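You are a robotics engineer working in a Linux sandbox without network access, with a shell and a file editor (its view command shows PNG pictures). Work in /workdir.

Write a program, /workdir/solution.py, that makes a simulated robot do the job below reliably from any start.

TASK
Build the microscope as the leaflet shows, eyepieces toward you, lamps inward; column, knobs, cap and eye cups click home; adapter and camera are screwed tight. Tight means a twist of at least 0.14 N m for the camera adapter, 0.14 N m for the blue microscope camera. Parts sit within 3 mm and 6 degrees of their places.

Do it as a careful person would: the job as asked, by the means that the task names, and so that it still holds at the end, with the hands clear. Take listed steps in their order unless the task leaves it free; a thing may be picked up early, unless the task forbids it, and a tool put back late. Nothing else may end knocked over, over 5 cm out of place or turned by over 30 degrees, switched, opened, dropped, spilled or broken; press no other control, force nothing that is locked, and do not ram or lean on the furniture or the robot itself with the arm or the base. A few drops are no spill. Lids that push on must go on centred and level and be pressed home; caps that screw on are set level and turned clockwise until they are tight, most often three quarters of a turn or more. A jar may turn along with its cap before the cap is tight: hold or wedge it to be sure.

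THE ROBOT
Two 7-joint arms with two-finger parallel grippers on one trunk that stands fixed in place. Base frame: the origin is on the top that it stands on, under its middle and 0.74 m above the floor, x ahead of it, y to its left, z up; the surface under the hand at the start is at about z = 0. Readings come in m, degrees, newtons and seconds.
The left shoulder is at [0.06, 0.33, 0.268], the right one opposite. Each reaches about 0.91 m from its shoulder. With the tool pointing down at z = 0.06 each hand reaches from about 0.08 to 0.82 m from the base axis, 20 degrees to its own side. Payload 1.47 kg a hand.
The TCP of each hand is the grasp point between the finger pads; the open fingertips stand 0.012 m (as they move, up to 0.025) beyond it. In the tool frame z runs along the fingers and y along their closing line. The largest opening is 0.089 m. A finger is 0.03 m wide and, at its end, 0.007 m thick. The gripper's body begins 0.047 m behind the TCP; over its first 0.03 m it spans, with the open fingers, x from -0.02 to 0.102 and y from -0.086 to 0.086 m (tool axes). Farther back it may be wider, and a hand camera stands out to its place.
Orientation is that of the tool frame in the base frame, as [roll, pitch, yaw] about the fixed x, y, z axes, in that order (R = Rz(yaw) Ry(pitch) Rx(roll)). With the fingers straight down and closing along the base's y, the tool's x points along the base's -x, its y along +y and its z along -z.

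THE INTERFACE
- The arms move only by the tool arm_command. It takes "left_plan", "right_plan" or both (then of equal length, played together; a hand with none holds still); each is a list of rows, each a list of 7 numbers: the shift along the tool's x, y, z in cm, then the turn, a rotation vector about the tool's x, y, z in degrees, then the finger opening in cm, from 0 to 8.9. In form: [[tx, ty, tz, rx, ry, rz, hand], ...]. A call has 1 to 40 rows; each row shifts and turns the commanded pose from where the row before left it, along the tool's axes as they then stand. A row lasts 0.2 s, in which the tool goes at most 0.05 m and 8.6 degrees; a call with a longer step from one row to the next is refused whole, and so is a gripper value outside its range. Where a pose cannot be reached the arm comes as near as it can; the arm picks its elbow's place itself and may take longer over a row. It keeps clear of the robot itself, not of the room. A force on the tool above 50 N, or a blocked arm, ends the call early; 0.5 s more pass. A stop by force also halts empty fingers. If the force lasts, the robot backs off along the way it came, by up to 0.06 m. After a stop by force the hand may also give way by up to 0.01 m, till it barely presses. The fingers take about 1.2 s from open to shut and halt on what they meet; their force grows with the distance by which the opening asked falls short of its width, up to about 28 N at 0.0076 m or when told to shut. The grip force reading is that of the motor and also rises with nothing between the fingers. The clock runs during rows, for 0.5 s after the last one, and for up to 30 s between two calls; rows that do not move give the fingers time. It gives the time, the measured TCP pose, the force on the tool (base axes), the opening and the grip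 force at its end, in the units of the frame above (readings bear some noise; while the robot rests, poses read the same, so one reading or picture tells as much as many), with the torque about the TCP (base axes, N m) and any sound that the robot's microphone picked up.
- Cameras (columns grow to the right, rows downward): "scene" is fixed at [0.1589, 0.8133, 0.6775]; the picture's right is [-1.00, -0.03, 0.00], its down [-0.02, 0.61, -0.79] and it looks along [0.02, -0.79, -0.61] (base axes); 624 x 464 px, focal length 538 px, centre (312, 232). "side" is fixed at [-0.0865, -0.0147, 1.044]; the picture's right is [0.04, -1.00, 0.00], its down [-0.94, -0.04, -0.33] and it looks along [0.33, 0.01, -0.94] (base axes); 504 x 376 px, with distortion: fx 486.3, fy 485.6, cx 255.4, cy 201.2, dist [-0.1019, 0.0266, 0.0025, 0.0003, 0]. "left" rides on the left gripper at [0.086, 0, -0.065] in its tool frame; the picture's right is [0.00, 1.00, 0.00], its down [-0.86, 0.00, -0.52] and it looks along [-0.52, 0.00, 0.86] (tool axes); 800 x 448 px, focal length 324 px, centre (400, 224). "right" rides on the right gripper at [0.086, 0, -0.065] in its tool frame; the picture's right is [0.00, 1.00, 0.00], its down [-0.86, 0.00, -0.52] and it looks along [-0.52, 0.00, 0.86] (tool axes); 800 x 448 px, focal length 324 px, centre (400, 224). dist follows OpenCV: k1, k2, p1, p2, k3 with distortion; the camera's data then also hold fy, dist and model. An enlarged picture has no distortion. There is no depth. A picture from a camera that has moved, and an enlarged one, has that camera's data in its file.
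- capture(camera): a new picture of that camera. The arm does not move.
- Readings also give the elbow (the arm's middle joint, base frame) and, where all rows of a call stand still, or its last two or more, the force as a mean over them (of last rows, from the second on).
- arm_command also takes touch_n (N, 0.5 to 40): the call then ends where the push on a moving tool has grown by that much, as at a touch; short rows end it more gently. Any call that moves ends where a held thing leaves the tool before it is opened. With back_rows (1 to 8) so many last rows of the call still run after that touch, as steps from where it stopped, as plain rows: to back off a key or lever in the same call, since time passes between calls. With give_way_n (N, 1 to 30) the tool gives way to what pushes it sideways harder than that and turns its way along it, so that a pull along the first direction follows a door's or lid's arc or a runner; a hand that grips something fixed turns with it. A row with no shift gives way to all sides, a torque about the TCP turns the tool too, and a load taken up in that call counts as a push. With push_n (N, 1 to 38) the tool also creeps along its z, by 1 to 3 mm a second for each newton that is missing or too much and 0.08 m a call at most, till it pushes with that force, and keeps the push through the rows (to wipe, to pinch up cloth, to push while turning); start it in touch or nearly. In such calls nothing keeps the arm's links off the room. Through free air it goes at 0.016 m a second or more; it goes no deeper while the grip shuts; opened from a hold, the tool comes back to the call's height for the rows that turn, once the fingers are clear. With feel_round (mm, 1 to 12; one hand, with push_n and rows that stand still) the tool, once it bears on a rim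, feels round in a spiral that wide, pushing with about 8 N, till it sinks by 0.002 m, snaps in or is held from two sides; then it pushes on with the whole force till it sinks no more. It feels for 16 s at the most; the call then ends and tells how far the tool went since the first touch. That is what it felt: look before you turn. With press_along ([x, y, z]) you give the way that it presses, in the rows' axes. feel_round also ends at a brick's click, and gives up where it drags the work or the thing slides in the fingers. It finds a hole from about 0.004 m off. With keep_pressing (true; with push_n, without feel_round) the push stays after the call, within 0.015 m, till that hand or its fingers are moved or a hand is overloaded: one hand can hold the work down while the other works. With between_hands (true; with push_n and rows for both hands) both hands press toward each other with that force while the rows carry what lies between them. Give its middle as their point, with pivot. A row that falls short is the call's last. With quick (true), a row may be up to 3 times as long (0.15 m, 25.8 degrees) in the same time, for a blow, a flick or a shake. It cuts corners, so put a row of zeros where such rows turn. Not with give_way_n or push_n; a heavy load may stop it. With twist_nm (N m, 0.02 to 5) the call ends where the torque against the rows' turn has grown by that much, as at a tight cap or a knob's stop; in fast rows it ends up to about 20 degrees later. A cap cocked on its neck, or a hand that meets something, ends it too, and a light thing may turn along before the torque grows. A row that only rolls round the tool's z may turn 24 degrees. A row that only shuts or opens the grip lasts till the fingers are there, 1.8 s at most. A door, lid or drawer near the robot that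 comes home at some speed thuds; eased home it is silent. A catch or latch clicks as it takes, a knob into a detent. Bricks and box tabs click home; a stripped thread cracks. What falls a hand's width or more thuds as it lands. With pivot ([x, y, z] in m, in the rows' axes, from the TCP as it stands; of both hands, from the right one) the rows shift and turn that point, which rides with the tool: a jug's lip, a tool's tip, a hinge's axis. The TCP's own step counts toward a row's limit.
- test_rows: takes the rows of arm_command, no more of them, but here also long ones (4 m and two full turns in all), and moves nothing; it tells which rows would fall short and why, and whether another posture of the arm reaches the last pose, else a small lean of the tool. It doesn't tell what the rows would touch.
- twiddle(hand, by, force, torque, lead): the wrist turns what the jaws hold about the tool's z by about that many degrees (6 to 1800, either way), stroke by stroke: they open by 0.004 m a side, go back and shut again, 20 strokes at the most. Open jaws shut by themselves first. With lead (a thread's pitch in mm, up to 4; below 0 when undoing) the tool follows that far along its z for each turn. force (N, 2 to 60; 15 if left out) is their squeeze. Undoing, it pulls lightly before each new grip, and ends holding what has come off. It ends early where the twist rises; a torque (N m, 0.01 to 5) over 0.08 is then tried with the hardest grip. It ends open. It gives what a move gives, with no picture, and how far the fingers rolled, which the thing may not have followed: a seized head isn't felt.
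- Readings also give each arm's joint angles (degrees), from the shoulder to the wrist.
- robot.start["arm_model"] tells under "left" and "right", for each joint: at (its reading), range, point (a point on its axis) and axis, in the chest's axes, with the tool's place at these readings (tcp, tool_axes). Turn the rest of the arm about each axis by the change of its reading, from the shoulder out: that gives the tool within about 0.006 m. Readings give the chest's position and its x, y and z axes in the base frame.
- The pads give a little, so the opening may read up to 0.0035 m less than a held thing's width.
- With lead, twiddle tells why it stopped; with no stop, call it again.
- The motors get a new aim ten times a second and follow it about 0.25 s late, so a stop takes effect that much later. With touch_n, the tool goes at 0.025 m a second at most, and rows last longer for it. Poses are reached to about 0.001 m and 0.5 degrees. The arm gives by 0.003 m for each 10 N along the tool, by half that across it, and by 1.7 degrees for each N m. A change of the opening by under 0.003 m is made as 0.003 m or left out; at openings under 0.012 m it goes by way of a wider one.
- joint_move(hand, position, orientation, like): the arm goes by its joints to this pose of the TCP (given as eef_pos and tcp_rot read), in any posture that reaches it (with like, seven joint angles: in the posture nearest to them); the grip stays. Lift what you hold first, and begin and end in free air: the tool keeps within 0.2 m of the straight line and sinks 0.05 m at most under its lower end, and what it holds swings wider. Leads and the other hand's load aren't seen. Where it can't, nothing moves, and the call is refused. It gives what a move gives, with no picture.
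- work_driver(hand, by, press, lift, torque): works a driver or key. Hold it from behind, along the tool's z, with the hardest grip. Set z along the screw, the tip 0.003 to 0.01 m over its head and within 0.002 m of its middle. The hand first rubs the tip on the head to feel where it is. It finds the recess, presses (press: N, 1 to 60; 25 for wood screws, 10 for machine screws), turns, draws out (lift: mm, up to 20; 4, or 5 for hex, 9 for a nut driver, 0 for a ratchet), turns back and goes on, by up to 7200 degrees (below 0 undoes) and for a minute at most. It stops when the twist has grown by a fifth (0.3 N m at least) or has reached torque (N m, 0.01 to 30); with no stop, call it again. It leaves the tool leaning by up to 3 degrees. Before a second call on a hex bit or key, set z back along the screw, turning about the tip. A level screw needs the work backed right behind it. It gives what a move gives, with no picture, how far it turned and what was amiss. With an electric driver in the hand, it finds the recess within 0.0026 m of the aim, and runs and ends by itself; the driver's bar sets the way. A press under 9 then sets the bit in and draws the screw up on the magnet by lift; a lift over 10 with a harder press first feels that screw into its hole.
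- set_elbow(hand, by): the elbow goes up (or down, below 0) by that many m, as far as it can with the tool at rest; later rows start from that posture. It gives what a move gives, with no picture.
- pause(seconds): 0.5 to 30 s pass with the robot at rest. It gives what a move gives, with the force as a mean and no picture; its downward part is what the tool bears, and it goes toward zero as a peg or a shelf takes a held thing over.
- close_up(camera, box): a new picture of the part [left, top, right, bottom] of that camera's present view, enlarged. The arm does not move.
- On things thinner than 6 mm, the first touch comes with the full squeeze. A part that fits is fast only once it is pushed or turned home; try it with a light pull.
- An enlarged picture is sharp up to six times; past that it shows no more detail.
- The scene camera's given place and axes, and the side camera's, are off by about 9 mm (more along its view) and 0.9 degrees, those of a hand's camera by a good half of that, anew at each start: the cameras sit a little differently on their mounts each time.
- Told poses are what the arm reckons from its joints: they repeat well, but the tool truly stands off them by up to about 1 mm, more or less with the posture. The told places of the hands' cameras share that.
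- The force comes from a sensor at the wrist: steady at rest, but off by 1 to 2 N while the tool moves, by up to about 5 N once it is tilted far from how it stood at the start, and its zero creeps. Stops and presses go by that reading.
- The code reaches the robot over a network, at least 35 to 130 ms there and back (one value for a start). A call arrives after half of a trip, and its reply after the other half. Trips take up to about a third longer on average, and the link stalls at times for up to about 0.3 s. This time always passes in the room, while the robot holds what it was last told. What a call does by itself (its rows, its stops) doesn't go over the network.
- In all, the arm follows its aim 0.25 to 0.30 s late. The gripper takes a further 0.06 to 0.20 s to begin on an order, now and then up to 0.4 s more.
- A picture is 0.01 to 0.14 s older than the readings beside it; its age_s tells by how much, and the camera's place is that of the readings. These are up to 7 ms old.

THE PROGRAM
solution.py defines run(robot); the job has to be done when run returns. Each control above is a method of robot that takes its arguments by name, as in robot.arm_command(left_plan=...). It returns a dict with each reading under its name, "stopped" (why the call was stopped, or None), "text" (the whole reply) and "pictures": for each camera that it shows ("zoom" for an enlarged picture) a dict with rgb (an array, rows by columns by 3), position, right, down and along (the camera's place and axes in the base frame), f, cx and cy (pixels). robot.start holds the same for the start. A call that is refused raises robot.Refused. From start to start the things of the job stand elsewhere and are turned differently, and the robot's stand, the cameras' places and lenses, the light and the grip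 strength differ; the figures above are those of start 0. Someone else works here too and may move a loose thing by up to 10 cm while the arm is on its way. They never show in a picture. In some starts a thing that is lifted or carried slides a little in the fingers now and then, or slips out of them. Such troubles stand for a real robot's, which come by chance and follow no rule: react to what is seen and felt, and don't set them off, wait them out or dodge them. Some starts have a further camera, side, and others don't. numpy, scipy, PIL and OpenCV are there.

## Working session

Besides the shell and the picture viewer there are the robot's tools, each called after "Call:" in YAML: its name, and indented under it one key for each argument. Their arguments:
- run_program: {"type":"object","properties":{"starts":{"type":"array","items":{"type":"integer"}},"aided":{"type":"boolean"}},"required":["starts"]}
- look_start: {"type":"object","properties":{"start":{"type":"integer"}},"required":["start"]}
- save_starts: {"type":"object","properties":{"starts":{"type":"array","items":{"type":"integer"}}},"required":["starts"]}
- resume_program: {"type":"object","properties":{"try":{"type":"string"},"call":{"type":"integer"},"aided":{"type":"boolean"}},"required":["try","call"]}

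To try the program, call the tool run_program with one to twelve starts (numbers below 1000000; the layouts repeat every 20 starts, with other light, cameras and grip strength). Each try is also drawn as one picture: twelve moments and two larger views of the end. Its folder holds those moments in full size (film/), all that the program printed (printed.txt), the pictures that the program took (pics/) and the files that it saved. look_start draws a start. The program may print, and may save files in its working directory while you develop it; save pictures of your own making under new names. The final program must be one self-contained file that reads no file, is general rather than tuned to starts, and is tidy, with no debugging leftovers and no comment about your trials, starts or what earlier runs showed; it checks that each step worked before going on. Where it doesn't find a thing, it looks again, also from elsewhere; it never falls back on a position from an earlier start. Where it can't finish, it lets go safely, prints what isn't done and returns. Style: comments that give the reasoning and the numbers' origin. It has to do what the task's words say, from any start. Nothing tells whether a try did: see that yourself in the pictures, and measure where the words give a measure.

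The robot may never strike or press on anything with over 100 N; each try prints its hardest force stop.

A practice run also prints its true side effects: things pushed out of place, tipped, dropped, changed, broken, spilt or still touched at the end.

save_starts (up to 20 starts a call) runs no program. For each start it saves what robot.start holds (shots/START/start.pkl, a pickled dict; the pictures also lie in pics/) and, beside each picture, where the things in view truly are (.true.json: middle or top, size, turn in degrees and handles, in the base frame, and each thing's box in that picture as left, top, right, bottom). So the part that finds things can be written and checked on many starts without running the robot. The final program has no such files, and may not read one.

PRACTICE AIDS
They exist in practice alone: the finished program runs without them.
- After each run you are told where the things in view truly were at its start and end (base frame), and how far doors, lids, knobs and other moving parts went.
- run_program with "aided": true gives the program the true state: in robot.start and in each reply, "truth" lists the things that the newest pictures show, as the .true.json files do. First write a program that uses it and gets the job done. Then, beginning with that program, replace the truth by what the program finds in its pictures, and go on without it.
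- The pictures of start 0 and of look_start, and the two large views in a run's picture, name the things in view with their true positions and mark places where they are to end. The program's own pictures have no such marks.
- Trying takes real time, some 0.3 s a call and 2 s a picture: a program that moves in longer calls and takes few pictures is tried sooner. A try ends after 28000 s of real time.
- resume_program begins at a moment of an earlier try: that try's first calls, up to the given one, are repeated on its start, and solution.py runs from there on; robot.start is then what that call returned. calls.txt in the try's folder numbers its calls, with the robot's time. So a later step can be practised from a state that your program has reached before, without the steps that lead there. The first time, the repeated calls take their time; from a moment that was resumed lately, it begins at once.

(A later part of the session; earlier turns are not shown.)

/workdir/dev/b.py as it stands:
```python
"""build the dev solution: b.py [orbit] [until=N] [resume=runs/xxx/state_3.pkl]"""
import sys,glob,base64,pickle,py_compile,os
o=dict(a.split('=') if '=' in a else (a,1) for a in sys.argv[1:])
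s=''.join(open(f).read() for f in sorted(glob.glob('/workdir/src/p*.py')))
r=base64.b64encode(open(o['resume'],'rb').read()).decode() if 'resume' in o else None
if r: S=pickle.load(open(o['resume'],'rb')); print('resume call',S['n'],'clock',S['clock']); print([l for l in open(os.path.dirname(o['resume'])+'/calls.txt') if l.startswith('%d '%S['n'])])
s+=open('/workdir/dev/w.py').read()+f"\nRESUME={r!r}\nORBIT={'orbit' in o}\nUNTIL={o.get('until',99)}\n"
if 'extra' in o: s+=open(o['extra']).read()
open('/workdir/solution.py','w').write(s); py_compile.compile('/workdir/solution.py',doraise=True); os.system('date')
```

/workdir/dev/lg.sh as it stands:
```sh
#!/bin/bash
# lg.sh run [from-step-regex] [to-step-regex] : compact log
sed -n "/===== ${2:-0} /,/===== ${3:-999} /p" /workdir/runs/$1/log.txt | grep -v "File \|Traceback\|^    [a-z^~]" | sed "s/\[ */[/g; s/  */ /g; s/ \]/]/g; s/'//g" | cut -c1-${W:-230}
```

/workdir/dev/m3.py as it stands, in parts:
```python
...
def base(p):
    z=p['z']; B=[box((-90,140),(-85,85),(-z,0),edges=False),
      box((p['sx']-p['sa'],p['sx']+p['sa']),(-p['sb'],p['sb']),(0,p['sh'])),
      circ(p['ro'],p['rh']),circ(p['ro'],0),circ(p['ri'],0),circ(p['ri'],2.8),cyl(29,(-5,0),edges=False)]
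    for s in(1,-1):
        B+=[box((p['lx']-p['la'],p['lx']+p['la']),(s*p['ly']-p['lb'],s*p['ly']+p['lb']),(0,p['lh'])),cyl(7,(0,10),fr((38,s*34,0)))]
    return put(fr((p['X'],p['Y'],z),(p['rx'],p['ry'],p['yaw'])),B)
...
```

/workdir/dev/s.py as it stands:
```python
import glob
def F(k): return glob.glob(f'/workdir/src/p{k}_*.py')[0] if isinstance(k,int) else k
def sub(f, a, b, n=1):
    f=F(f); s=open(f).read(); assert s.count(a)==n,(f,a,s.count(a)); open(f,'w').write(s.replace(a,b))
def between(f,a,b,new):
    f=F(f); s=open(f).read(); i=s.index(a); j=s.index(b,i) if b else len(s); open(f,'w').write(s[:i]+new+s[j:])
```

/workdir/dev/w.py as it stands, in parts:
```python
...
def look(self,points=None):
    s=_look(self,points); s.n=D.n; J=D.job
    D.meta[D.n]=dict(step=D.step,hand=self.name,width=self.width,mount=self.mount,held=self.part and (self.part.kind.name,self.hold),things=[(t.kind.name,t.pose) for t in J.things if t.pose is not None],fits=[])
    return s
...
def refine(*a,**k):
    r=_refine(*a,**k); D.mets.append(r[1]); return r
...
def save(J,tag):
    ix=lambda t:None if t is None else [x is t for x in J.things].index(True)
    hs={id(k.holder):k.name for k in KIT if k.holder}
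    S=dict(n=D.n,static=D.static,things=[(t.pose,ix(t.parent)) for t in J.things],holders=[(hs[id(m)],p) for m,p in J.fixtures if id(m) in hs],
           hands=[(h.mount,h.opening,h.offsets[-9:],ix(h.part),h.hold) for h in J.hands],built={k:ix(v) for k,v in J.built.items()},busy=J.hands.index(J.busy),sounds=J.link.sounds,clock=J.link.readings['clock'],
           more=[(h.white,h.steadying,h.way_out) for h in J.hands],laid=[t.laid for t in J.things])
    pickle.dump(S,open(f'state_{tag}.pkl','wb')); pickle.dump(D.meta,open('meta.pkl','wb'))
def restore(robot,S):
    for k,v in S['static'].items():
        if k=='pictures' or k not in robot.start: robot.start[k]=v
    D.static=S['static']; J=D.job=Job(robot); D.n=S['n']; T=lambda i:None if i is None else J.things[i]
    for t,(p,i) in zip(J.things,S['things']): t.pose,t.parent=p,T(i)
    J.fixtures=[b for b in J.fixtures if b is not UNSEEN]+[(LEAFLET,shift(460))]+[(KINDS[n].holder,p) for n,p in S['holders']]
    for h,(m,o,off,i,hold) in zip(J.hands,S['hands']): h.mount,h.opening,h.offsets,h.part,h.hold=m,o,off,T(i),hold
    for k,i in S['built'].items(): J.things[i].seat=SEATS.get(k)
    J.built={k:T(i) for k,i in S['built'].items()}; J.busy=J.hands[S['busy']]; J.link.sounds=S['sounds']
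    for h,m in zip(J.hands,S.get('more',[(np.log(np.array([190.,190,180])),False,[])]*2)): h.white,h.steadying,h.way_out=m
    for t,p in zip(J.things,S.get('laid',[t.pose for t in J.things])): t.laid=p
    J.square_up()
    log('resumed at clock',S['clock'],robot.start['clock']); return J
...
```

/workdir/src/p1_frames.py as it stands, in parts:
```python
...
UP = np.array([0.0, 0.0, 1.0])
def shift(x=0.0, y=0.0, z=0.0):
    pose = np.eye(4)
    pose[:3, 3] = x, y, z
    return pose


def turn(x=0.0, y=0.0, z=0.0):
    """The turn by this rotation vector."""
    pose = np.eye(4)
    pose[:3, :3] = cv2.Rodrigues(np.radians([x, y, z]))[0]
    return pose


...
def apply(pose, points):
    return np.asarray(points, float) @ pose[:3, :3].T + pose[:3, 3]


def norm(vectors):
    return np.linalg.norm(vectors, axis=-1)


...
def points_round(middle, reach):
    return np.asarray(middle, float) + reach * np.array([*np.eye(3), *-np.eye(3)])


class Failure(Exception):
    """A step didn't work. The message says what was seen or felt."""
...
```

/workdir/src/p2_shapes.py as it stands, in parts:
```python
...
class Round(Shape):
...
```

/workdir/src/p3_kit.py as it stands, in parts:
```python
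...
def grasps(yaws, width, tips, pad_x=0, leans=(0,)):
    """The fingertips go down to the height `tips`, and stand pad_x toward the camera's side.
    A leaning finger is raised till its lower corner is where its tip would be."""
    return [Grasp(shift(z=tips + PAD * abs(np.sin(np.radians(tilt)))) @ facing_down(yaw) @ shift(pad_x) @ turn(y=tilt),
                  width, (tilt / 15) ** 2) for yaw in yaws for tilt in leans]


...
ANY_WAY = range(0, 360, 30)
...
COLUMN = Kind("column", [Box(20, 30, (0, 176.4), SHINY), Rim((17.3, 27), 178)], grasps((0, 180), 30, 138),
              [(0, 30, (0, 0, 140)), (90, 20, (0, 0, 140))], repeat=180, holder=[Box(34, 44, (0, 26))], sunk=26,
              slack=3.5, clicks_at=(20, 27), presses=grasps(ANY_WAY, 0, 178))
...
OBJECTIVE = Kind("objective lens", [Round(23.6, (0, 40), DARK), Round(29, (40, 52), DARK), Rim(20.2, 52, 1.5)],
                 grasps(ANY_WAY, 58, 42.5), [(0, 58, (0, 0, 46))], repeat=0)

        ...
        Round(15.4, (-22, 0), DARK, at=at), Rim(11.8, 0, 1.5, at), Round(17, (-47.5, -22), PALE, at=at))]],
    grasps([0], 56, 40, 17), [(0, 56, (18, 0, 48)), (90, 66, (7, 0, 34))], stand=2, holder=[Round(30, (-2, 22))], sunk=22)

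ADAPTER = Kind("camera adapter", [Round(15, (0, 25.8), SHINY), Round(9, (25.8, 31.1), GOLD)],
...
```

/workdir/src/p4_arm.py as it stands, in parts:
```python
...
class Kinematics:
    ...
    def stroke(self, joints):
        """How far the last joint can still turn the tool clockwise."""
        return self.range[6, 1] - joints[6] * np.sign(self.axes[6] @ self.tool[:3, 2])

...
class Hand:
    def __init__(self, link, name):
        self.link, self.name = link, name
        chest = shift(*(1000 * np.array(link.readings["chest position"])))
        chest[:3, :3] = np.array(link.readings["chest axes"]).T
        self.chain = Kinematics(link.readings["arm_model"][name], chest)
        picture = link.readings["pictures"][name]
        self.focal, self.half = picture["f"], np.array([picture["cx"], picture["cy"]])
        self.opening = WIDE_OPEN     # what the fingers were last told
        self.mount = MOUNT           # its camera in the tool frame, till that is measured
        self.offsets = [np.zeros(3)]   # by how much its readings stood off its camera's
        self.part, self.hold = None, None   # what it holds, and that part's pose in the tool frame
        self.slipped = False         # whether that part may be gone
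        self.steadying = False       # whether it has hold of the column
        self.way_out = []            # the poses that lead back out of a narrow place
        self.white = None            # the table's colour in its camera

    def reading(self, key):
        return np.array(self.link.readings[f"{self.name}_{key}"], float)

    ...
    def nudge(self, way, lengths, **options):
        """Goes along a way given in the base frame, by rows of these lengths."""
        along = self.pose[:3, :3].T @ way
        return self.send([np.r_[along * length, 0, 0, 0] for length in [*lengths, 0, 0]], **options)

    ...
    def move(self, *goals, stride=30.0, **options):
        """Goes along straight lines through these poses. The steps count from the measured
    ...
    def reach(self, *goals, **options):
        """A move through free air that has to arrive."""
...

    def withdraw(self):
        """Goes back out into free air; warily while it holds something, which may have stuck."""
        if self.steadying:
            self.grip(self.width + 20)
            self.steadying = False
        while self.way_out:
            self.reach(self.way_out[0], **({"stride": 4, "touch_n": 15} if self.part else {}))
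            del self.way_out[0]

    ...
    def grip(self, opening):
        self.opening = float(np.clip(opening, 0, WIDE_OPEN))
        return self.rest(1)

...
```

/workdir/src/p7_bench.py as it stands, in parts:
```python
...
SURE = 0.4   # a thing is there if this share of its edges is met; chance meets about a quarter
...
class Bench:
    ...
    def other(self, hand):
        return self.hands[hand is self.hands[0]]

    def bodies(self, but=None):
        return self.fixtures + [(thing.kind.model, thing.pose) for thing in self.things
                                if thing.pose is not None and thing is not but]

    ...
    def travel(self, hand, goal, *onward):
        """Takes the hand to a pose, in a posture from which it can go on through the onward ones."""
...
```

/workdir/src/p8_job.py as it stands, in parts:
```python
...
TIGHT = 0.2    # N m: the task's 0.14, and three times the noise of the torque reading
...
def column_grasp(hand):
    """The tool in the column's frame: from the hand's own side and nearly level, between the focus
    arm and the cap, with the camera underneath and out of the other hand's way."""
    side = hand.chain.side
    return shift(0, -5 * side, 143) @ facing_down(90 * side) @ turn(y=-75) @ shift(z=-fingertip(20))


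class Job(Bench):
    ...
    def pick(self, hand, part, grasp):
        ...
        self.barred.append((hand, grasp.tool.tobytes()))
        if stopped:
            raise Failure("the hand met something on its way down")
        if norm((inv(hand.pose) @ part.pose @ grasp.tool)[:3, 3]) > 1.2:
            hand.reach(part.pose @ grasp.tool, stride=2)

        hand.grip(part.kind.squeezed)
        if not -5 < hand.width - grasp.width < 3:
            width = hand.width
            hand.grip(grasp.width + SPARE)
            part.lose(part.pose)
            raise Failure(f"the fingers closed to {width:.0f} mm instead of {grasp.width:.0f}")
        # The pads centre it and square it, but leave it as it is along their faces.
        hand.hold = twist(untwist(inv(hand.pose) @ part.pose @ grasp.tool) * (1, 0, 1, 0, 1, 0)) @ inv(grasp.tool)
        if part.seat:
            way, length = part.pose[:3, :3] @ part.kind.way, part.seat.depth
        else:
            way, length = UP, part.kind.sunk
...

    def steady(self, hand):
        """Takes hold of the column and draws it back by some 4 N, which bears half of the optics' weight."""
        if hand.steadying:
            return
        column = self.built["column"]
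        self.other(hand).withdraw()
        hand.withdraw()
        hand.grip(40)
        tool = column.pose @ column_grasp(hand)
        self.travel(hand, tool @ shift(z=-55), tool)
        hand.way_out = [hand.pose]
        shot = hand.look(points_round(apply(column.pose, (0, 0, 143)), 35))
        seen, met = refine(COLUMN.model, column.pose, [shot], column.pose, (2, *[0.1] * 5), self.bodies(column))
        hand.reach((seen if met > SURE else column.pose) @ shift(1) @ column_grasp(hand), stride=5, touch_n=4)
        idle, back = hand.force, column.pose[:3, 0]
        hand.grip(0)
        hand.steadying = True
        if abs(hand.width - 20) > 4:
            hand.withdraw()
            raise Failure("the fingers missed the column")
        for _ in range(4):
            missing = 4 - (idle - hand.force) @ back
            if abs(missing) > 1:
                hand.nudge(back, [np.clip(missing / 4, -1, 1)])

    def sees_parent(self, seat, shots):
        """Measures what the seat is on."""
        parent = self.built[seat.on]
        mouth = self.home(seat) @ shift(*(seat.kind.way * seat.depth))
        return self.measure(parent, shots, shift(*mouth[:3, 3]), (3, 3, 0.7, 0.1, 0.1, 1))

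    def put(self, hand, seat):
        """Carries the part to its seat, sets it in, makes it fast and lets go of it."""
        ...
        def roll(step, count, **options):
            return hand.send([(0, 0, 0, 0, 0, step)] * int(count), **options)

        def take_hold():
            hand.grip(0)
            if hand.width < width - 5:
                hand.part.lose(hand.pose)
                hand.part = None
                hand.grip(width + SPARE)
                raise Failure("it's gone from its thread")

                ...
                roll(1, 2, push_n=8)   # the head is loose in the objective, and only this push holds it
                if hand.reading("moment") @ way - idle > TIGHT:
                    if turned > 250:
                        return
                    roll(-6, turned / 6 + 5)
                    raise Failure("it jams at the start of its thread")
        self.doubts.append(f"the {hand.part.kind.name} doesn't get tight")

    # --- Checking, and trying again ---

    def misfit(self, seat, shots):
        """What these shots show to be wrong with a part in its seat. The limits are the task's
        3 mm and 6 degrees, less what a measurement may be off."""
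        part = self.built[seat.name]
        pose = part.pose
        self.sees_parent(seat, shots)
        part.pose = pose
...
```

```bash
cd /workdir; cp -r src src_031; cat > /tmp/e.py <<'EOF'
exec(open('/workdir/dev/s.py').read())
sub(4,'''        self.steadying = False       # whether it has hold of the column
''','''        self.steadying = False       # whether it has hold of the column
        self.idle = None             # the force that it read before it took hold there
''')
sub(4,'''    def withdraw(self):
        """Goes back out into free air; warily while it holds something, which may have stuck."""
        if self.steadying:
''','''    def bear(self, load, idle, give):
        """Leans on something that it has hold of with this force, where that gives by so many mm a newton."""
        for _ in range(8):
            missing = load - (idle - self.force)
            if norm(missing) < 0.3 / give + 0.3:   # the joints stick, and then slip by about 0.5 mm
                return
            self.nudge(missing / norm(missing), [min(1.5, 0.8 * give * norm(missing))])

    def withdraw(self):
        """Goes back out into free air; warily while it holds something, which may have stuck."""
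        if self.steadying:
            self.bear(np.zeros(3), self.idle, 0.22)
''')
between(8,'    def steady(self, hand):','    def sees_parent(','''    def steady(self, hand):
        """Takes hold of the column and leans on it. Its click comes undone at about 1.7 N m, and the optics'
        weight makes up to 1.3 of that. Drawing it back by 9 N bears as much; pushing down keeps the base put."""
        column = self.built["column"]
        if not hand.steadying:
            self.other(hand).withdraw()
            hand.withdraw()
            hand.grip(40)
            tool = column.pose @ column_grasp(hand)
            self.travel(hand, tool @ shift(z=-55), tool)
            hand.way_out = [hand.pose]
            shot = hand.look(points_round(apply(column.pose, (0, 0, 143)), 35))
            seen, met = refine(COLUMN.model, column.pose, [shot], column.pose, (2, *[0.1] * 5), self.bodies(column))
            hand.reach((seen if met > SURE else column.pose) @ shift(1) @ column_grasp(hand), stride=5, touch_n=4)
            hand.idle = hand.force
            hand.grip(0)
            if abs(hand.width - 20) > 4:
                hand.grip(40)
                raise Failure("the fingers missed the column")
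            hand.steadying = True
        hand.bear(9 * column.pose[:3, 0] - 12 * UP, hand.idle, 0.22)

''')
between(8,'        width = hand.width\n        hand.grip(width + 4)','    # --- Checking, and trying again','''        def tighten():
            """The head sits loose in the objective and would turn along at 0.12 N m. The thread is 22 mm
            behind the head's axis, so a push of 5 N to the left there holds as much again."""
            start = hand.pose
            hand.bear(5 * self.base.pose[:3, 1], idle_force, 0.6)
            for _ in range(10):
                roll(1, 2)
                twist_now = hand.reading("moment") @ way - idle_twist
                if twist_now > TIGHT:
                    break
            hand.move(shift(*(start[:3, 3] - hand.pose[:3, 3])) @ hand.pose, stride=1)
            return twist_now > TIGHT

        width = hand.width
        hand.grip(width + 4)
        hand.nudge(-way, [1] * 4)
        idle_force, idle_twist, height = hand.force, hand.reading("moment") @ way, hand.pose[2, 3]
        take_hold()
        turned, caught = 0, False
        for _ in range(12):
            if hand.chain.stroke(hand.joints) < 70:
                if not caught and not hand.nudge(way, [0.5] * 12, touch_n=2):
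                    raise Failure("it doesn't catch its thread")
                caught = True
                back, pose = 90 * int((hand.chain.stroke(-hand.joints) - 10) / 90), hand.pose
                hand.grip(1.3 * width + 8)   # clear of a square's corners
                roll(-22.5, back / 22.5)
                hand.reach(shift(z=height - turned / 360 - pose[2, 3]) @ pose @ turn(z=-back))   # 1 mm a turn
                take_hold()
            ahead = hand.chain.stroke(hand.joints)
            # Running down takes about 0.04 N m; then the twist rises by 0.015 N m a degree.
            stopped = roll(4, (ahead - 40) / 4, push_n=2, give_way_n=1.5, twist_nm=0.08)
            turned += ahead - hand.chain.stroke(hand.joints)
            if stopped and tighten():
                if turned > 250:
                    return
                roll(-6, turned / 6 + 5)
                raise Failure("it jams at the start of its thread")
        self.doubts.append(f"the {hand.part.kind.name} doesn't get tight")

''')
sub(3,'''grasps(ANY_WAY, 58, 42.5), [(0, 58, (0, 0, 46))], repeat=0)''','''grasps(ANY_WAY, 58, 42.5), [(0, 58, (0, 0, 46))], repeat=0, gentle=5)''')
sub(3,'''    grasps([0], 56, 40, 17), [(0, 56, (18, 0, 48)), (90, 66, (7, 0, 34))], stand=2, holder=[Round(30, (-2, 22))], sunk=22)''','''    grasps([0], 56, 40, 17), [(0, 56, (18, 0, 48)), (90, 66, (7, 0, 34))],
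    stand=2, holder=[Round(30, (-2, 22))], sunk=22, gentle=6)''')
sub('/workdir/dev/w.py','more=[(h.white,h.steadying,h.way_out) for h in J.hands]','more=[(h.white,h.steadying,h.way_out) for h in J.hands],idle=[h.idle for h in J.hands]')
sub('/workdir/dev/w.py',"    for t,p in zip(J.things,S.get('laid'","    for h,m in zip(J.hands,S.get('idle',[None,None])): h.idle=m\n    for t,p in zip(J.things,S.get('laid'")
EOF
python3 /tmp/e.py; python3 dev/b.py resume=runs/030_start7/state_11.pkl; sed -n 1,200p dev/mock.py
```

```text
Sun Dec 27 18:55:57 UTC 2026
resume call 372 clock 687.6
['372 687.6 s close_up\n']
"""kinematic mock: runs the job's motion logic with perfect vision"""
import sys,os,pickle
os.makedirs('/tmp/mock'+sys.argv[1],exist_ok=True); os.chdir('/tmp/mock'+sys.argv[1])
exec(open('/workdir/solution.py').read())
st=int(sys.argv[1]); start=pickle.load(open(f'/workdir/shots/{st}/start.pkl','rb'))
import json
class R:
    class Refused(Exception): pass
    def __init__(s):
        s.start=start; s.r={k:v for k,v in start.items() if k!='pictures'}; s.T={}
    def H(s,n): return [h for h in D.job.hands if h.name==n][0]
    def set(s,n,T,q):
        s.r[n+'_eef_pos']=(T[:3,3]/1000).tolist(); s.r[n+'_tcp_rot']=Rotation.from_matrix(T[:3,:3]).as_euler('xyz',degrees=True).tolist(); s.r[n+'_joint angles']=q.tolist()
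    def out(s,dt,**k): s.r['clock']+=dt; return {**s.r,'stopped':None,'text':'','heard':None,**k}
    def joint_move(s,hand,position,orientation,like):
        T=shift(*(1000*np.array(position))); T[:3,:3]=Rotation.from_euler('xyz',orientation,degrees=True).as_matrix(); s.set(hand,T,np.array(like)); return s.out(3.5)
    def arm_command(s,**a):
        k={}; n=0
        for h in D.job.hands:
            rows=a.get(h.name+'_plan')
            if not rows: continue
            T=h.pose; q=h.joints; n=len(rows); seat=[x for x in STEPS if x.name==D.step]
            for r in rows:
                assert norm(r[:3])<=5 and (norm(r[3:6])<=8.6 or (norm(r[:5])==0 and abs(r[5])<=24)),r
                T2=T@twist(np.r_[np.array(r[:3])*10,r[3:6]])
                if h.part and seat and a.get('touch_n'):
                    Hm=D.job.home(seat[0]); p=(inv(Hm)@T2@h.hold)[:3,3]
                    if norm(p)<6 and p@seat[0].kind.way<-.3: k['stopped']='touch'; k['heard']='snap' if seat[0].finish==CLICKS and D.job.unclicked()==0 else None; break
                T=T2; q2=h.chain.solve(T,q)
                if q2 is None: log('MOCK unreachable',q); 
                else: q=q2
            if a.get('twist_nm'): s.tw=getattr(s,'tw',0)+1; k['stopped']='twist' if s.tw%2==0 else None
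            s.set(h.name,T,q); w=rows[-1][6]*10
            if w in(0,33) and getattr(s,'gw',0): w=s.gw
            s.r[h.name+'_gripper_width']=w/1000
        return s.out(1+.2*n,**k)
rob=R()
class FS:
    n=0
    def __init__(s,h): s.tool=h.pose
Hand.look=lambda h,points=None: FS(h)
Bench.measure=lambda *a,**k: True
Job.check_hold=lambda *a: 1
refine=lambda m,p,*a,**k:(p,1)
_st=Job.steady
def sty(self,h):
    g=getattr(rob,'gw',0); rob.gw=20; _st(self,h); rob.gw=g
Job.steady=sty
Job.screw=lambda *a: 0
_c2=Job.choose
def ch(self,*a):
    r=_c2(self,*a); rob.gw=r[2].width; return r
Job.choose=ch
_pk=Job.press_knobs
def pk(self): rob.gw=0; self.link.sounds+=['snap']*2; _pk(self)
Job.press_knobs=pk
def survey(J):
    J.sweep(SWEEP); J.base.pose=shift(260,90,24); J.fixtures.append((LEAFLET,shift(460)))
    global fine_mount
    fine_mount=lambda *a:(MOUNT,1)
    for h in J.hands[::-1]: J.calibrate(h)
    J.fixtures=[b for b in J.fixtures if b is not UNSEEN]
    P={0:[(403.7,314,0),(391,-178,0),(381,-56,0),(199,269,0),(370,402,0),(338,-263,0),(272,239,0),(348,223,7),(315,-82,0),(209,-272,0),(266,-288,0)],
       1:[(403.7,314,0),(391,-178,0),(381,-49,0),(211,249,0),(370,402,0),(362,-266,71),(283,239,15),(364,222,-2),(313,-47,0),(217,-287,0),(297,-283,0)],
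       2:[(403.7,314,0),(391,-178,0),(387,-62,0),(221,289,0),(370,402,0),(334,-291,-2),(268,243,-3),(351,241,14),(316,-74,0),(198,-292,0),(269,-292,0)],
       3:[(403.7,314,0),(391,-178,0),(391,-73,0),(204,264,0),(370,402,0),(337,-274,17),(309,235,167),(376,232,169),(314,-83,0),(199,-293,0),(261,-280,0)],
       8:[(403.7,314,0),(391,-178,0),(388,-77,0),(211,249,0),(370,402,0),(389,-281,-3),(297,225,5),(374,245,22),(320,-74,0),(201,-278,0),(291,-287,0)]}[st]
    P=P[:9]+[(272,-148,90),(272,-214,90),(198,-148,0),(198,-214,0)]+P[9:]+[(190,-78,90),(256,-61,-90),(215,335,0),(215,390,0)]
    for t,p in zip(J.things[1:],P): t.pose=shift(p[0],p[1],t.kind.stand)@turn(z=p[2])
    for t in J.things: t.laid=t.pose
    if st==2: J.things[4].laid=shift(199,250,4)
    J.fixtures+=[(t.kind.holder,t.pose) for t in J.things if t.kind.holder]
Job.survey=survey
run(rob); print(rob.r['clock'],D.n)
```

Call:
resume_program:
  try: "030_start7"
  call: 372

```text
start 7: the program ran to its end; ended at 734 s after 21 calls; force stops 0; side effects: none; picture: runs/033_start7/film.png
truly, at the start (base frame, m): stage plate middle [0.212, 0.252, 0.009], turned -92.0 degrees; stage clip middle [0.203, 0.335, 0.019], turned -90.0 degrees; stage clip middle [0.203, 0.39, 0.019], turned -90.0 degrees; spot lamp middle [0.272, -0.158, 0.045], turned -90.0 degrees; spot lamp middle [0.272, -0.224, 0.045], turned -90.0 degrees; height spacer middle [0.29, 0.225, 0.025], turned -99.0 degrees; focus arm middle [0.34, 0.314, 0.026], turned -90.0 degrees; objective lens middle [0.39, -0.058, 0.03], turned -90.0 degrees; microscope head middle [0.379, -0.178, 0.056], turned -90.0 degrees; eyepiece middle [0.198, -0.148, 0.03], turned -90.0 degrees; eyepiece middle [0.198, -0.214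, 0.03], turned -90.0 degrees; microscope column middle [0.37, 0.402, 0.093], turned -90.0 degrees; focus knob middle [0.19, -0.075, 0.021], turned 0.0 degrees; focus knob middle [0.256, -0.065, 0.021], turned 0.0 degrees; column cap middle [0.402, 0.233, 0.011], turned -92.0 degrees; rubber eye cup middle [0.2, -0.281, 0.013], turned -98.0 degrees
truly, at the end (base frame, m): stage plate middle [0.261, 0.09, 0.029], turned -92.0 degrees; stage clip middle [0.289, 0.117, 0.038], turned -54.0 degrees; stage clip middle [0.288, 0.063, 0.038], turned -126.0 degrees; spot lamp middle [0.254, 0.148, 0.065], turned -90.0 degrees; spot lamp middle [0.254, 0.033, 0.065], turned 90.0 degrees; height spacer middle [0.373, 0.09, 0.071], turned -90.0 degrees; focus arm middle [0.31, 0.09, 0.114], turned -90.0 degrees; objective lens middle [0.322, -0.037, 0.031], turned -107.0 degrees; microscope head middle [0.379, -0.178, 0.056], turned -90.0 degrees; eyepiece middle [0.198, -0.148, 0.03], turned -90.0 degrees; eyepiece middle [0.198, -0.214, 0.03], turned -90.0 degrees; microscope column middle [0.373, 0.09, 0.113], turned -90.0 degrees; focus knob middle [0.343, 0.059, 0.114], turned 180.0 degrees; focus knob middle [0.343, 0.121, 0.114], turned 180.0 degrees; column cap middle [0.373, 0.09, 0.201], turned -90.0 degrees; rubber eye cup middle [0.2, -0.281, 0.013], turned -98.0 degrees
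The objective: it slipped in the fingers.
The objective: there's no room to take it or to set it in.
The objective: there's no room to take it or to set it in.
The objective: there's no room to take it or to set it in.
The objective: there's no room to take it or to set it in.
The objective: there's no room to take it or to set it in.
The objective: there's no room to take it or to set it in.
The objective: there's no room to take it or to set it in.
FAILED objective Failure("the objective couldn't be fitted in 8 tries")
```

```bash
cd /workdir; W=260 bash dev/lg.sh 033_start7 11 15 | head -60; ls runs/033_start7/pics | tail
```

```text
372 ===== 11 objective real 0
372 CHOSE right lean 0/1 w 58 yaw -180 to 180 1.0s
373 r 1 t690 p [253.6 27.9 169.5] y-90 F [0.5 -0.3 0.2] M [0.01, 0.04, -0.01] w72.5 
374 r swing t695 p [321.6 -15.1 249.5] y45 F [0.9 0. 0.1] M [-0.04, 0.09, 0.0] w72.5 q [48 -12 2 126 1 66 5] 
375 r swing t699 p [389.3 -58.6 136.5] y-180 F [0.7 -0.2 0.] M [-0.01, 0.07, 0.0] w72.5 q [48 -1 -8 134 0 47 -141] [LIKE [40. -1. 0. 134. 0. 47. -141.]]
376 SEE objective lens [376] True met [0.93] moved [-0.3 -0.2 0.5 0. 0. -0.] at [389.6 -58.2 4.5 0. -0. 0.1]
377 r 17 {touch_n: 6} t703 p [389.8 -58.3 66.2] y-180 F [0.5 -0.2 0.1] M [0.0, 0.03, -0.01] w72.5 
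378 SEE objective lens [378] True met [0.97] moved [0.6 0.1 0.1 0. -0. -0.] at [390.2 -58.1 4.6 0. -0. 0.1]
378 SEE objective lens [376, 378] True met [0.88] moved [-0.7 -0.1 0.4 0. -0. 0.] at [389.4 -58.2 5. 0. -0. 0.1]
379 r 1 t705 p [389.8 -58.2 66.4] y-180 F [0.7 -0.3 0.2] M [0.01, 0.06, -0.01] w58.1 
380 r 4 {touch_n: 25} t707 p [389.5 -58.5 73.7] y-180 F [0.6 -0.1 -1.2] M [-0.02, 0.05, -0.01] w58.1 
381 r 5 t709 p [389.6 -57.8 154.2] y-180 F [0.5 0.2 -1.] M [-0.06, 0.04, -0.01] w58.1 
382 r swing t711 p [336.8 31.7 267.4] y180 F [-0.5 1.1 1.3] M [-0.15, -0.09, -0.03] w28.8 q [51 -5 1 116 -1 68 -127] [heard: thud, stopped (right hand): the held thing left the tool; the commanded pose is now the measured one, LIKE [59. -5. -4. 113. -1. 72. -1
382 PRINT The objective: it slipped in the fingers.
383 r 3 t712 p [337.1 30.1 266.9] y180 F [0.9 -0.4 -0.2] M [0.03, 0.08, 0.0] w0.0 
384 r 1 t714 p [337.1 30.1 266.8] y180 F [0.8 -0.3 0.1] M [0.01, 0.08, 0.0] w88.3 
385 r swing t720 p [376.1 1.9 279.8] y-90 F [0.5 -0.2 0.2] M [-0.04, -0.03, -0.03] w88.3 q [56 18 0 86 -17 102 146] 
387 r swing t722 p [296.8 71.3 279.8] y-90 F [1. 0. 0.] M [-0.08, 0.04, -0.06] w88.3 q [80 24 -18 79 -7 106 151] 
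389 r swing t727 p [429.3 -359.9 440.3] y0 F [0.4 -0.2 0.1] M [0.01, 0.01, -0.01] w88.3 q [-4 -17 0 99 0 98 -5] 
390 r 4 t728 p [429.6 -360.2 399.7] y0 F [0.3 -0.4 0.3] M [0.03, 0.0, 0.0] w88.3 
391 l 1 t730 p [300.1 619.5 349.] y50 F [0.1 0.1 0.6] M [-0.02, 0.01, 0.01] w88.3 
392 l swing t734 p [375.9 61.3 279.2] y90 F [2.9 0.2 0.9] M [-0.12, 0.37, 0.23] w88.3 q [45 7 7 100 -20 98 144] [LIKE [52. 7. 0. 101. -19. 97. 143.]]
393 FIND objective lens [array([347.4, -40.4, 23.7, -116.2, 6.9, 130.4])] [(0.55, 0.79, 83), (0.6, 0.7, 82), (0.27, 0.78, 178), (0.24, 0.86, 65)]
393 PRINT The objective: theres no room to take it or to set it in.
393 PRINT The objective: theres no room to take it or to set it in.
393 PRINT The objective: theres no room to take it or to set it in.
393 PRINT The objective: theres no room to take it or to set it in.
393 PRINT The objective: theres no room to take it or to set it in.
393 PRINT The objective: theres no room to take it or to set it in.
393 PRINT The objective: theres no room to take it or to set it in.
 D.step=seat.name; save(J,i); log(=====,i,seat.name,real %.0f%(time.time()-t0)); J.do(seat)
 ~~~~^^^^^^
<run_path>.Failure: the objective couldnt be fitted in 8 tries

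393 PRINT FAILED objective Failure("the objective couldnt be fitted in 8 tries")
420_zoom.json
420_zoom.png
422_zoom.json
422_zoom.png
430_zoom.json
430_zoom.png
432_zoom.json
432_zoom.png
438_zoom.json
438_zoom.png
```

View /workdir/runs/033_start7/film.png

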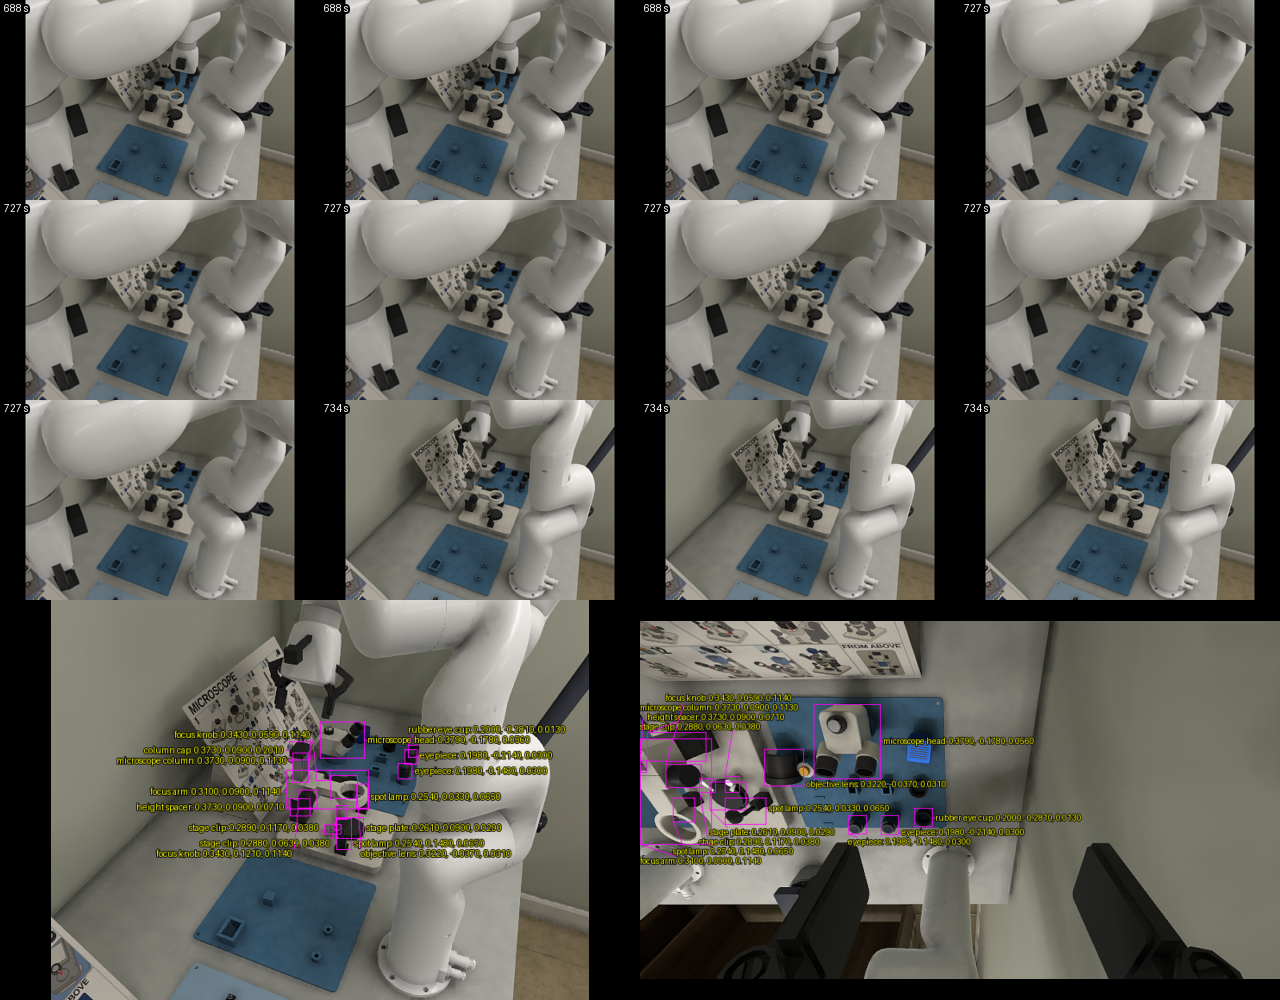

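```bash
cd /workdir; cat dev/v.py; python3 dev/v.py 033_start7 386 388 393 raw; cat src/p6_search.py
```

```text
"""v.py run n1 n2 ... : overlay of the fits on these shots"""
exec(open('/workdir/dev/off.py').read())
a=sys.argv[1:]; ims=[]; raw='raw' in a; crop='crop' in a
for x in a:
    if x in('raw','crop'): continue
    if not x.isdigit(): run=x; continue
    for s in shots_of(run,lambda n,m:n==int(x)):
        fits=dict(s.m['fits']); im=overlay(s,[] if raw else [(KINDS[k].model,p) for k,p in fits.items()],[(KINDS[k].model,p) for k,p in s.m['things'] if not(k in fits and norm(p[:3,3]-fits[k][:3,3])<15)]); ims.append(im[:,130:670] if crop else im)
sheet(ims,cols=3 if crop else 2)


def finger_edges(opening):
    """Each finger's outline as the camera sees it: its back, its tip, and its pad's end and far side."""
    tip, pad = fingertip(opening), opening / 2
    strokes = [((15.55, pad + 7.05, tip - 3), (15.55, pad + 7.05, tip - 16)),
               ((14.95, pad + 2, tip - 0.6), (14.95, pad + 6, tip - 0.6)),
               ((-12, pad, tip), (12, pad, tip)),
               ((-15.25, pad, tip - 5), (-15.25, pad, tip - 32))]
    return Model(*[Stroke(*np.multiply(ends, (1, side, 1))) for ends in strokes for side in (1, -1)])


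def finger_views(shots, mount):
    return [(shot, finger_edges(shot.width), lambda numbers: inv(mount @ twist(numbers[:6])), ()) for shot in shots]


def rough_mount(shots):
    """Where the camera truly sits in the tool frame, by the fingers in these shots. It may be
    a centimetre off its told place, so the fit starts from many guesses."""
    guesses = [MOUNT @ shift(*offset) for offset in itertools.product((-5, 0, 5), (-5, 0, 5), (-8, 0, 8))]
    fits = [(guess, *fit(finger_views(shots, guess), (5, 5, 8, 0.2, 0.2, 0.2), (5, 3, 2, 1, 1))) for guess in guesses]
    guess, numbers, _ = max(fits, key=lambda found: found[2])
    return guess @ twist(numbers)


def fine_mount(finger_shots, base_shots, base):
    """The same more closely: the fingers tell the camera's place, and the base, seen from all
    round, tells which way it looks. Gives the share of the edges that were met as well."""
    mount = rough_mount(finger_shots)
    base_views = [(shot, BASE.model, lambda numbers, tool=shot.tool:
                   inv(tool @ mount @ twist(numbers[:6])) @ base @ twist(numbers[6:]), ()) for shot in base_shots]
    numbers, met = fit(finger_views(finger_shots, mount) + base_views,
                       (2, 2, 2, 1, 1, 1, 5, 5, 2, 0.2, 0.2, 2), (4, 3, 2, 1, 0.5, 0.5))
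    return mount @ twist(numbers[:6]), met


class Overview:
    """Several wide shots laid over each other as level slices through the room. An edge stands
    out only in the slice at its true height, which tells tall things from flat ones and from print."""
    CELL, BORDER = 1.5, 115   # the border, in cells, is as wide as the largest thing reaches

    def __init__(self, shots):
        self.shots, self.slices = shots, {}
        eyes = np.array([shot.camera[:2, 3] for shot in shots])
        self.low = eyes.min(0) - 200   # what lies farther from under the camera is seen too slanted
        self.size = tuple(int(side / self.CELL) for side in np.ptp(eyes, axis=0) + 400)
        self.clear = [shot.clear() for shot in shots]

    def slice(self, z, tone=None):
        """How much of a tone there is at height z, or else the edges there. Each is a vector at
        twice its angle, so that either side may be the darker one, and of length 1 if it's clear."""
        if (z, tone) not in self.slices:
            total, count = 0, 0.3
            grid = shift(*self.low, z) @ np.diag([self.CELL, self.CELL, 1, 1])
            for shot, clear in zip(self.shots, self.clear):
                lens = np.c_[shot.focal * np.eye(3, 2), np.r_[shot.centre, 1]]
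                warp = lens @ (inv(shot.camera) @ grid)[:3, [0, 1, 3]]
                image, seen = (cv2.warpPerspective(layer.astype(np.float32), warp, self.size,
                                                   flags=cv2.INTER_LINEAR | cv2.WARP_INVERSE_MAP)
                               for layer in (shot.image if tone is None else shot.tones[tone], clear))
                seen = cv2.erode(seen, np.ones((5, 5)))
                if tone is None:
                    dx, dy = (cv2.Sobel(image, -1, *order, scale=1 / 8) for order in ((1, 0), (0, 1)))
                    image = np.array([(dy * dy - dx * dx).sum(2), -2 * (dx * dy).sum(2)])
                    image /= (dx * dx + dy * dy).sum(2) + 0.05 ** 2
                total, count = total + image * seen, count + seen
            self.slices[z, tone] = np.pad((total / count).reshape(-1, *self.size[::-1]), [(0, 0)] + [(self.BORDER,) * 2] * 2)
        return self.slices[z, tone]

    def guesses(self, model, rest, repeat):
        """Yields (score, the share of its top that has the right tone, pose) for a thing that
        rests like this on the level, the likeliest first."""
        above = apply(inv(rest), (0, 0, 1e4))
        edges, ways = model.outline(above, 2.0)
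        edges, ways = apply(rest, edges), ways @ rest[:3, :3].T
        edges = [(point, way) for point, way in zip(edges, ways) if abs(way[2]) < 0.9]
        edges, faces = edges[::len(edges) // 120 + 1], []
        for shape in model.solids:
            points = apply(shape.at, shape.skin(3))
            points = points[~model.hides(above, points + 1.5 * above / norm(above), -1)]
            if shape.tone is not None:   # small shapes get more than their share: they tell the way round
                faces += [(point, shape.tone) for point in apply(rest, points[::int(len(points) ** 0.5) + 1])]
        reach = max(norm(point[:2]) for point, _ in edges)
        count = int(np.ceil(repeat / min(np.degrees(5 / reach), 15))) or 1   # its rim moves 5 mm at most
        best, turns, toned = np.zeros((3, *self.size[::-1]), np.float32)
        for yaw in np.arange(count) * repeat / count:
            spin, (shape, colour) = turn(z=yaw), np.zeros((2, *best.shape), np.float32)

            def add(total, point, tone, weights):
                x, y = np.round(apply(spin, point)[:2] / self.CELL).astype(int) + self.BORDER
                # Slices lie 8 mm apart: then shots from 130 mm apart agree within a cell.
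                for layer, weight in zip(self.slice(8 * round(point[2] / 8), tone), weights):
                    cv2.scaleAdd(layer[y:y + self.size[1], x:x + self.size[0]], weight, total, total)

            for point, way in edges:
                angle = 2 * (np.arctan2(way[1], way[0]) + np.radians(yaw))
                add(shape, point, None, np.array([np.cos(angle), np.sin(angle)]) / len(edges))
            for point, tone in faces:
                add(colour, point, tone, [1 / len(faces)])
            better = shape * colour > best
            best[better], turns[better], toned[better] = (shape * colour)[better], yaw, colour[better]
        peaks = np.argwhere((best == cv2.dilate(best, np.ones((9, 9)))) & (best > 0.05))
        for row, column in peaks[np.argsort(-best[tuple(peaks.T)])]:
            place = self.low + self.CELL * np.array([column, row])
            yield best[row, column], toned[row, column], shift(*place) @ turn(z=turns[row, column]) @ rest

    def matches(self, kind, others, count, levels):
        """Yields (the share of edges met, that of the right tone, pose) for where a thing may stand,
        or may have fallen on one of these levels."""
        model, skin = kind.model, kind.model.skin(5)

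        def likeliest(rest, number):
            guesses = self.guesses(model, rest, kind.repeat if abs(rest[2, 2]) > 0.999 else 360)
            return list(itertools.islice((g for g in guesses if clearance(apply(g[2], skin), others) > -4), number))

        def refined(pose, *more):
            return refine(model, pose, self.shots, shift(*apply(pose, model.middle)), *more)

        for _, toned, pose in likeliest(shift(z=kind.stand), 6 + 2 * count):
            hiding = others + [(kind.holder, pose)] if kind.holder else others
            pose, met = refined(pose, (3, 3, 1.5, 0.01, 0.01, 5), hiding, (4, 2, 1.5))
            pose[2, 3] = kind.stand   # its height is known better than it's seen from so far
            yield met, toned, pose
        fallen = [guess for level in levels for rest in kind.rests(level) for guess in likeliest(rest, 2)]
        for _, toned, pose in sorted(fallen, key=lambda guess: -guess[0])[:25]:
            pose, met = refined(pose, (4, 4, 4, 12, 12, 12), others, (6, 4, 3, 2, 1.5, 1))
            if apply(pose, skin)[:, 2].min() > -3:
                yield 0.9 * met, toned, pose   # with six numbers free, a fit meets more by chance

    def find(self, kind, others, count=1, levels=()):
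        """The poses of up to so many things of this kind, apart from the others.
        True matches score 0.5 or more, and chance ones stay under 0.4."""
        skin, found = kind.model.skin(5), []
        for met, toned, pose in sorted(self.matches(kind, others, count, levels), key=lambda m: -m[0] * min(m[1], 0.8)):
            apart = clearance(apply(pose, skin), [(kind.model, other) for other in found]) > -2
            if apart and met * min(toned / 0.6, 1) > 0.42:
                found.append(pose)
        return found[:count]
```

View /workdir/pics/a.png

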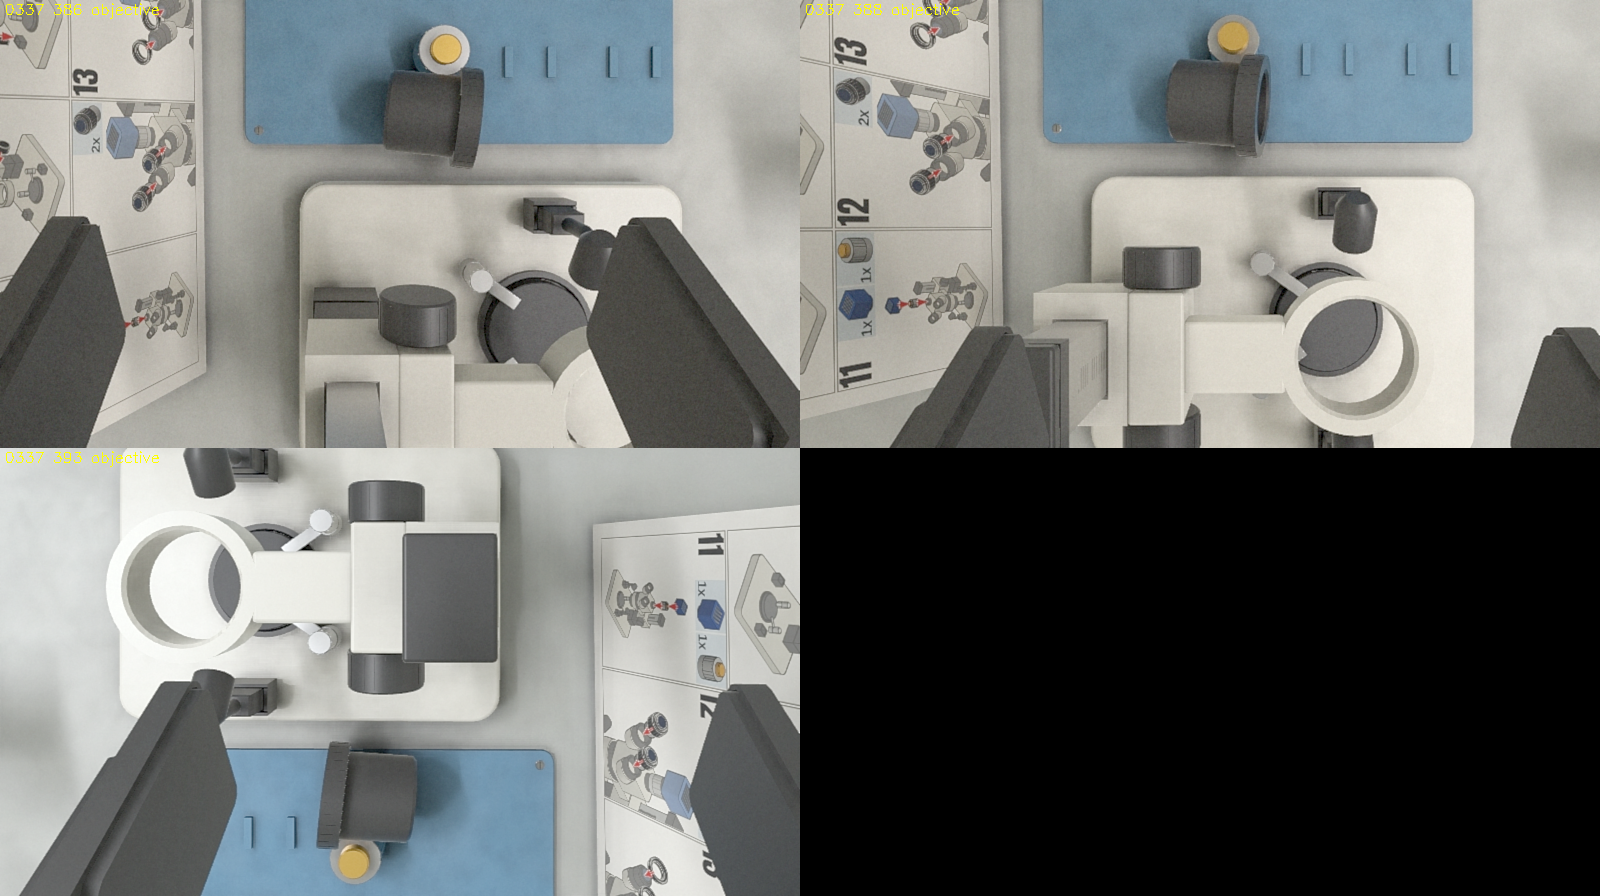

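```bash
cd /workdir; for r in runs/0*; do n=$(grep -c "=====" $r/log.txt 2>/dev/null); echo "$r steps=$n left=$(grep -c 'left the tool' $r/log.txt 2>/dev/null) thud=$(grep -c thud $r/log.txt 2>/dev/null)"; done | column -c 200; python3 dev/ev.py 01 02 03 2>/dev/null | grep "##\|hold\|left the\|thud" | cut -c1-150 | awk '/##/{h=$0;next}{if(h){print h;h=""};print}' | tail -90
```

```text
bash: column: command not found
```

```bash
cd /workdir; for r in runs/0*; do [ -f $r/log.txt ] && echo -n "$(basename $r) s=$(grep -c '=====' $r/log.txt) l=$(grep -c 'left the tool' $r/log.txt) t=$(grep -c thud $r/log.txt) | "; done; echo; for r in runs/0*; do [ -f $r/log.txt ] && python3 dev/ev.py $(basename $r) 2>/dev/null | grep "##\|hold\|left the\|thud" | cut -c1-150 | awk '/##/{h=$0;next}{if(h){print h;h=""};print}'; done | tail -90
```

```text
016_start0 s=0 l=0 t=0 | 016_start11 s=0 l=0 t=0 | 016_start16 s=0 l=0 t=0 | 016_start5 s=0 l=0 t=0 | 017_start0 s=0 l=0 t=0 | 018_start0 s=2 l=0 t=0 | 018_start1 s=2 l=0 t=0 | 018_start2 s=2 l=0 t=0 | 018_start3 s=2 l=0 t=0 | 019_start0 s=7 l=0 t=0 | 019_start1 s=6 l=0 t=0 | 019_start2 s=2 l=0 t=0 | 019_start3 s=2 l=0 t=0 | 020_start0 s=11 l=0 t=0 | 021_start0 s=2 l=0 t=0 | 022_start0 s=4 l=0 t=0 | 023_start0 s=2 l=0 t=0 | 024_start0 s=3 l=0 t=1 | 025_start0 s=1 l=0 t=0 | 026_start0 s=5 l=3 t=0 | 027_start0 s=2 l=0 t=0 | 028_start0 s=2 l=1 t=0 | 029_start0 s=2 l=1 t=0 | 030_start1 s=13 l=1 t=0 | 030_start3 s=19 l=1 t=0 | 030_start4 s=17 l=0 t=0 | 030_start7 s=19 l=2 t=0 | 031_start7 s=4 l=0 t=0 | 032_start7 s=0 l=0 t=0 | 033_start7 s=2 l=1 t=1 | 
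## 019_start1
0@56: hold 0.25/0.9 [ 1.  -0.1  4.5  0.4  0.6 -0.1]
1@79: hold 0.79/0.92 [-2.9  0.   2.  -0.   0.5  0. ]
## 020_start0
6@190: hold 0.82/0.99 [ 0.7  0.1  1.2 -0.  -3.4 -0.1]
## 024_start0
14@426: r heard: thud, thud]
## 026_start0
17@521: r stopped in row 1 (right hand): the held thing left the tool; the commanded pose is now the
17@545: r stopped in row 1 (right hand): the held thing left the tool; the commanded pose is now the
17@599: r stopped in row 1 (right hand): the held thing left the tool; the commanded pose is now the
## 028_start0
17@529: hold 0.61/0.63 [-0.4 -0.2  0.1  0.   0.4 -0. ]
17@539: r stopped in row 15 (right hand): the held thing left the tool; the commanded pose is now th
## 029_start0
17@521: r stopped in row 1 (right hand): the held thing left the tool; the commanded pose is now the
## 030_start1
6@265: hold 0.62/0.95 [-0.   0.   1.9 -0.  -2.9 -0. ]
11@411: r stopped in row 4 (right hand): the held thing left the tool; the commanded pose is now the
## 030_start3
6@215: hold 0.74/0.96 [ 0.6  0.1  1.6 -0.  -3.4 -0.1]
7@239: hold 0.62/0.95 [-1.8 -0.   1.4  0.  -1.8  0. ]
12@419: hold 0.68/0.68 [-0.1  0.  -0.1  0.  -0.1  0. ]
17@617: r stopped in row 4 (right hand): the held thing left the tool; the commanded pose is now the
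## 030_start4
5@234: hold 0.45/0.91 [ 0.9  0.   0.1  0.  -2.5 -0.1]
6@295: hold 0.57/0.96 [-1.6  0.   1.3 -0.  -2.3 -0. ]
## 030_start7
6@236: hold 0.69/0.97 [-1.8  0.1  1.9 -0.  -2.4 -0. ]
7@260: hold 0.64/0.96 [-1.1 -0.   1.3  0.  -2.3 -0. ]
```

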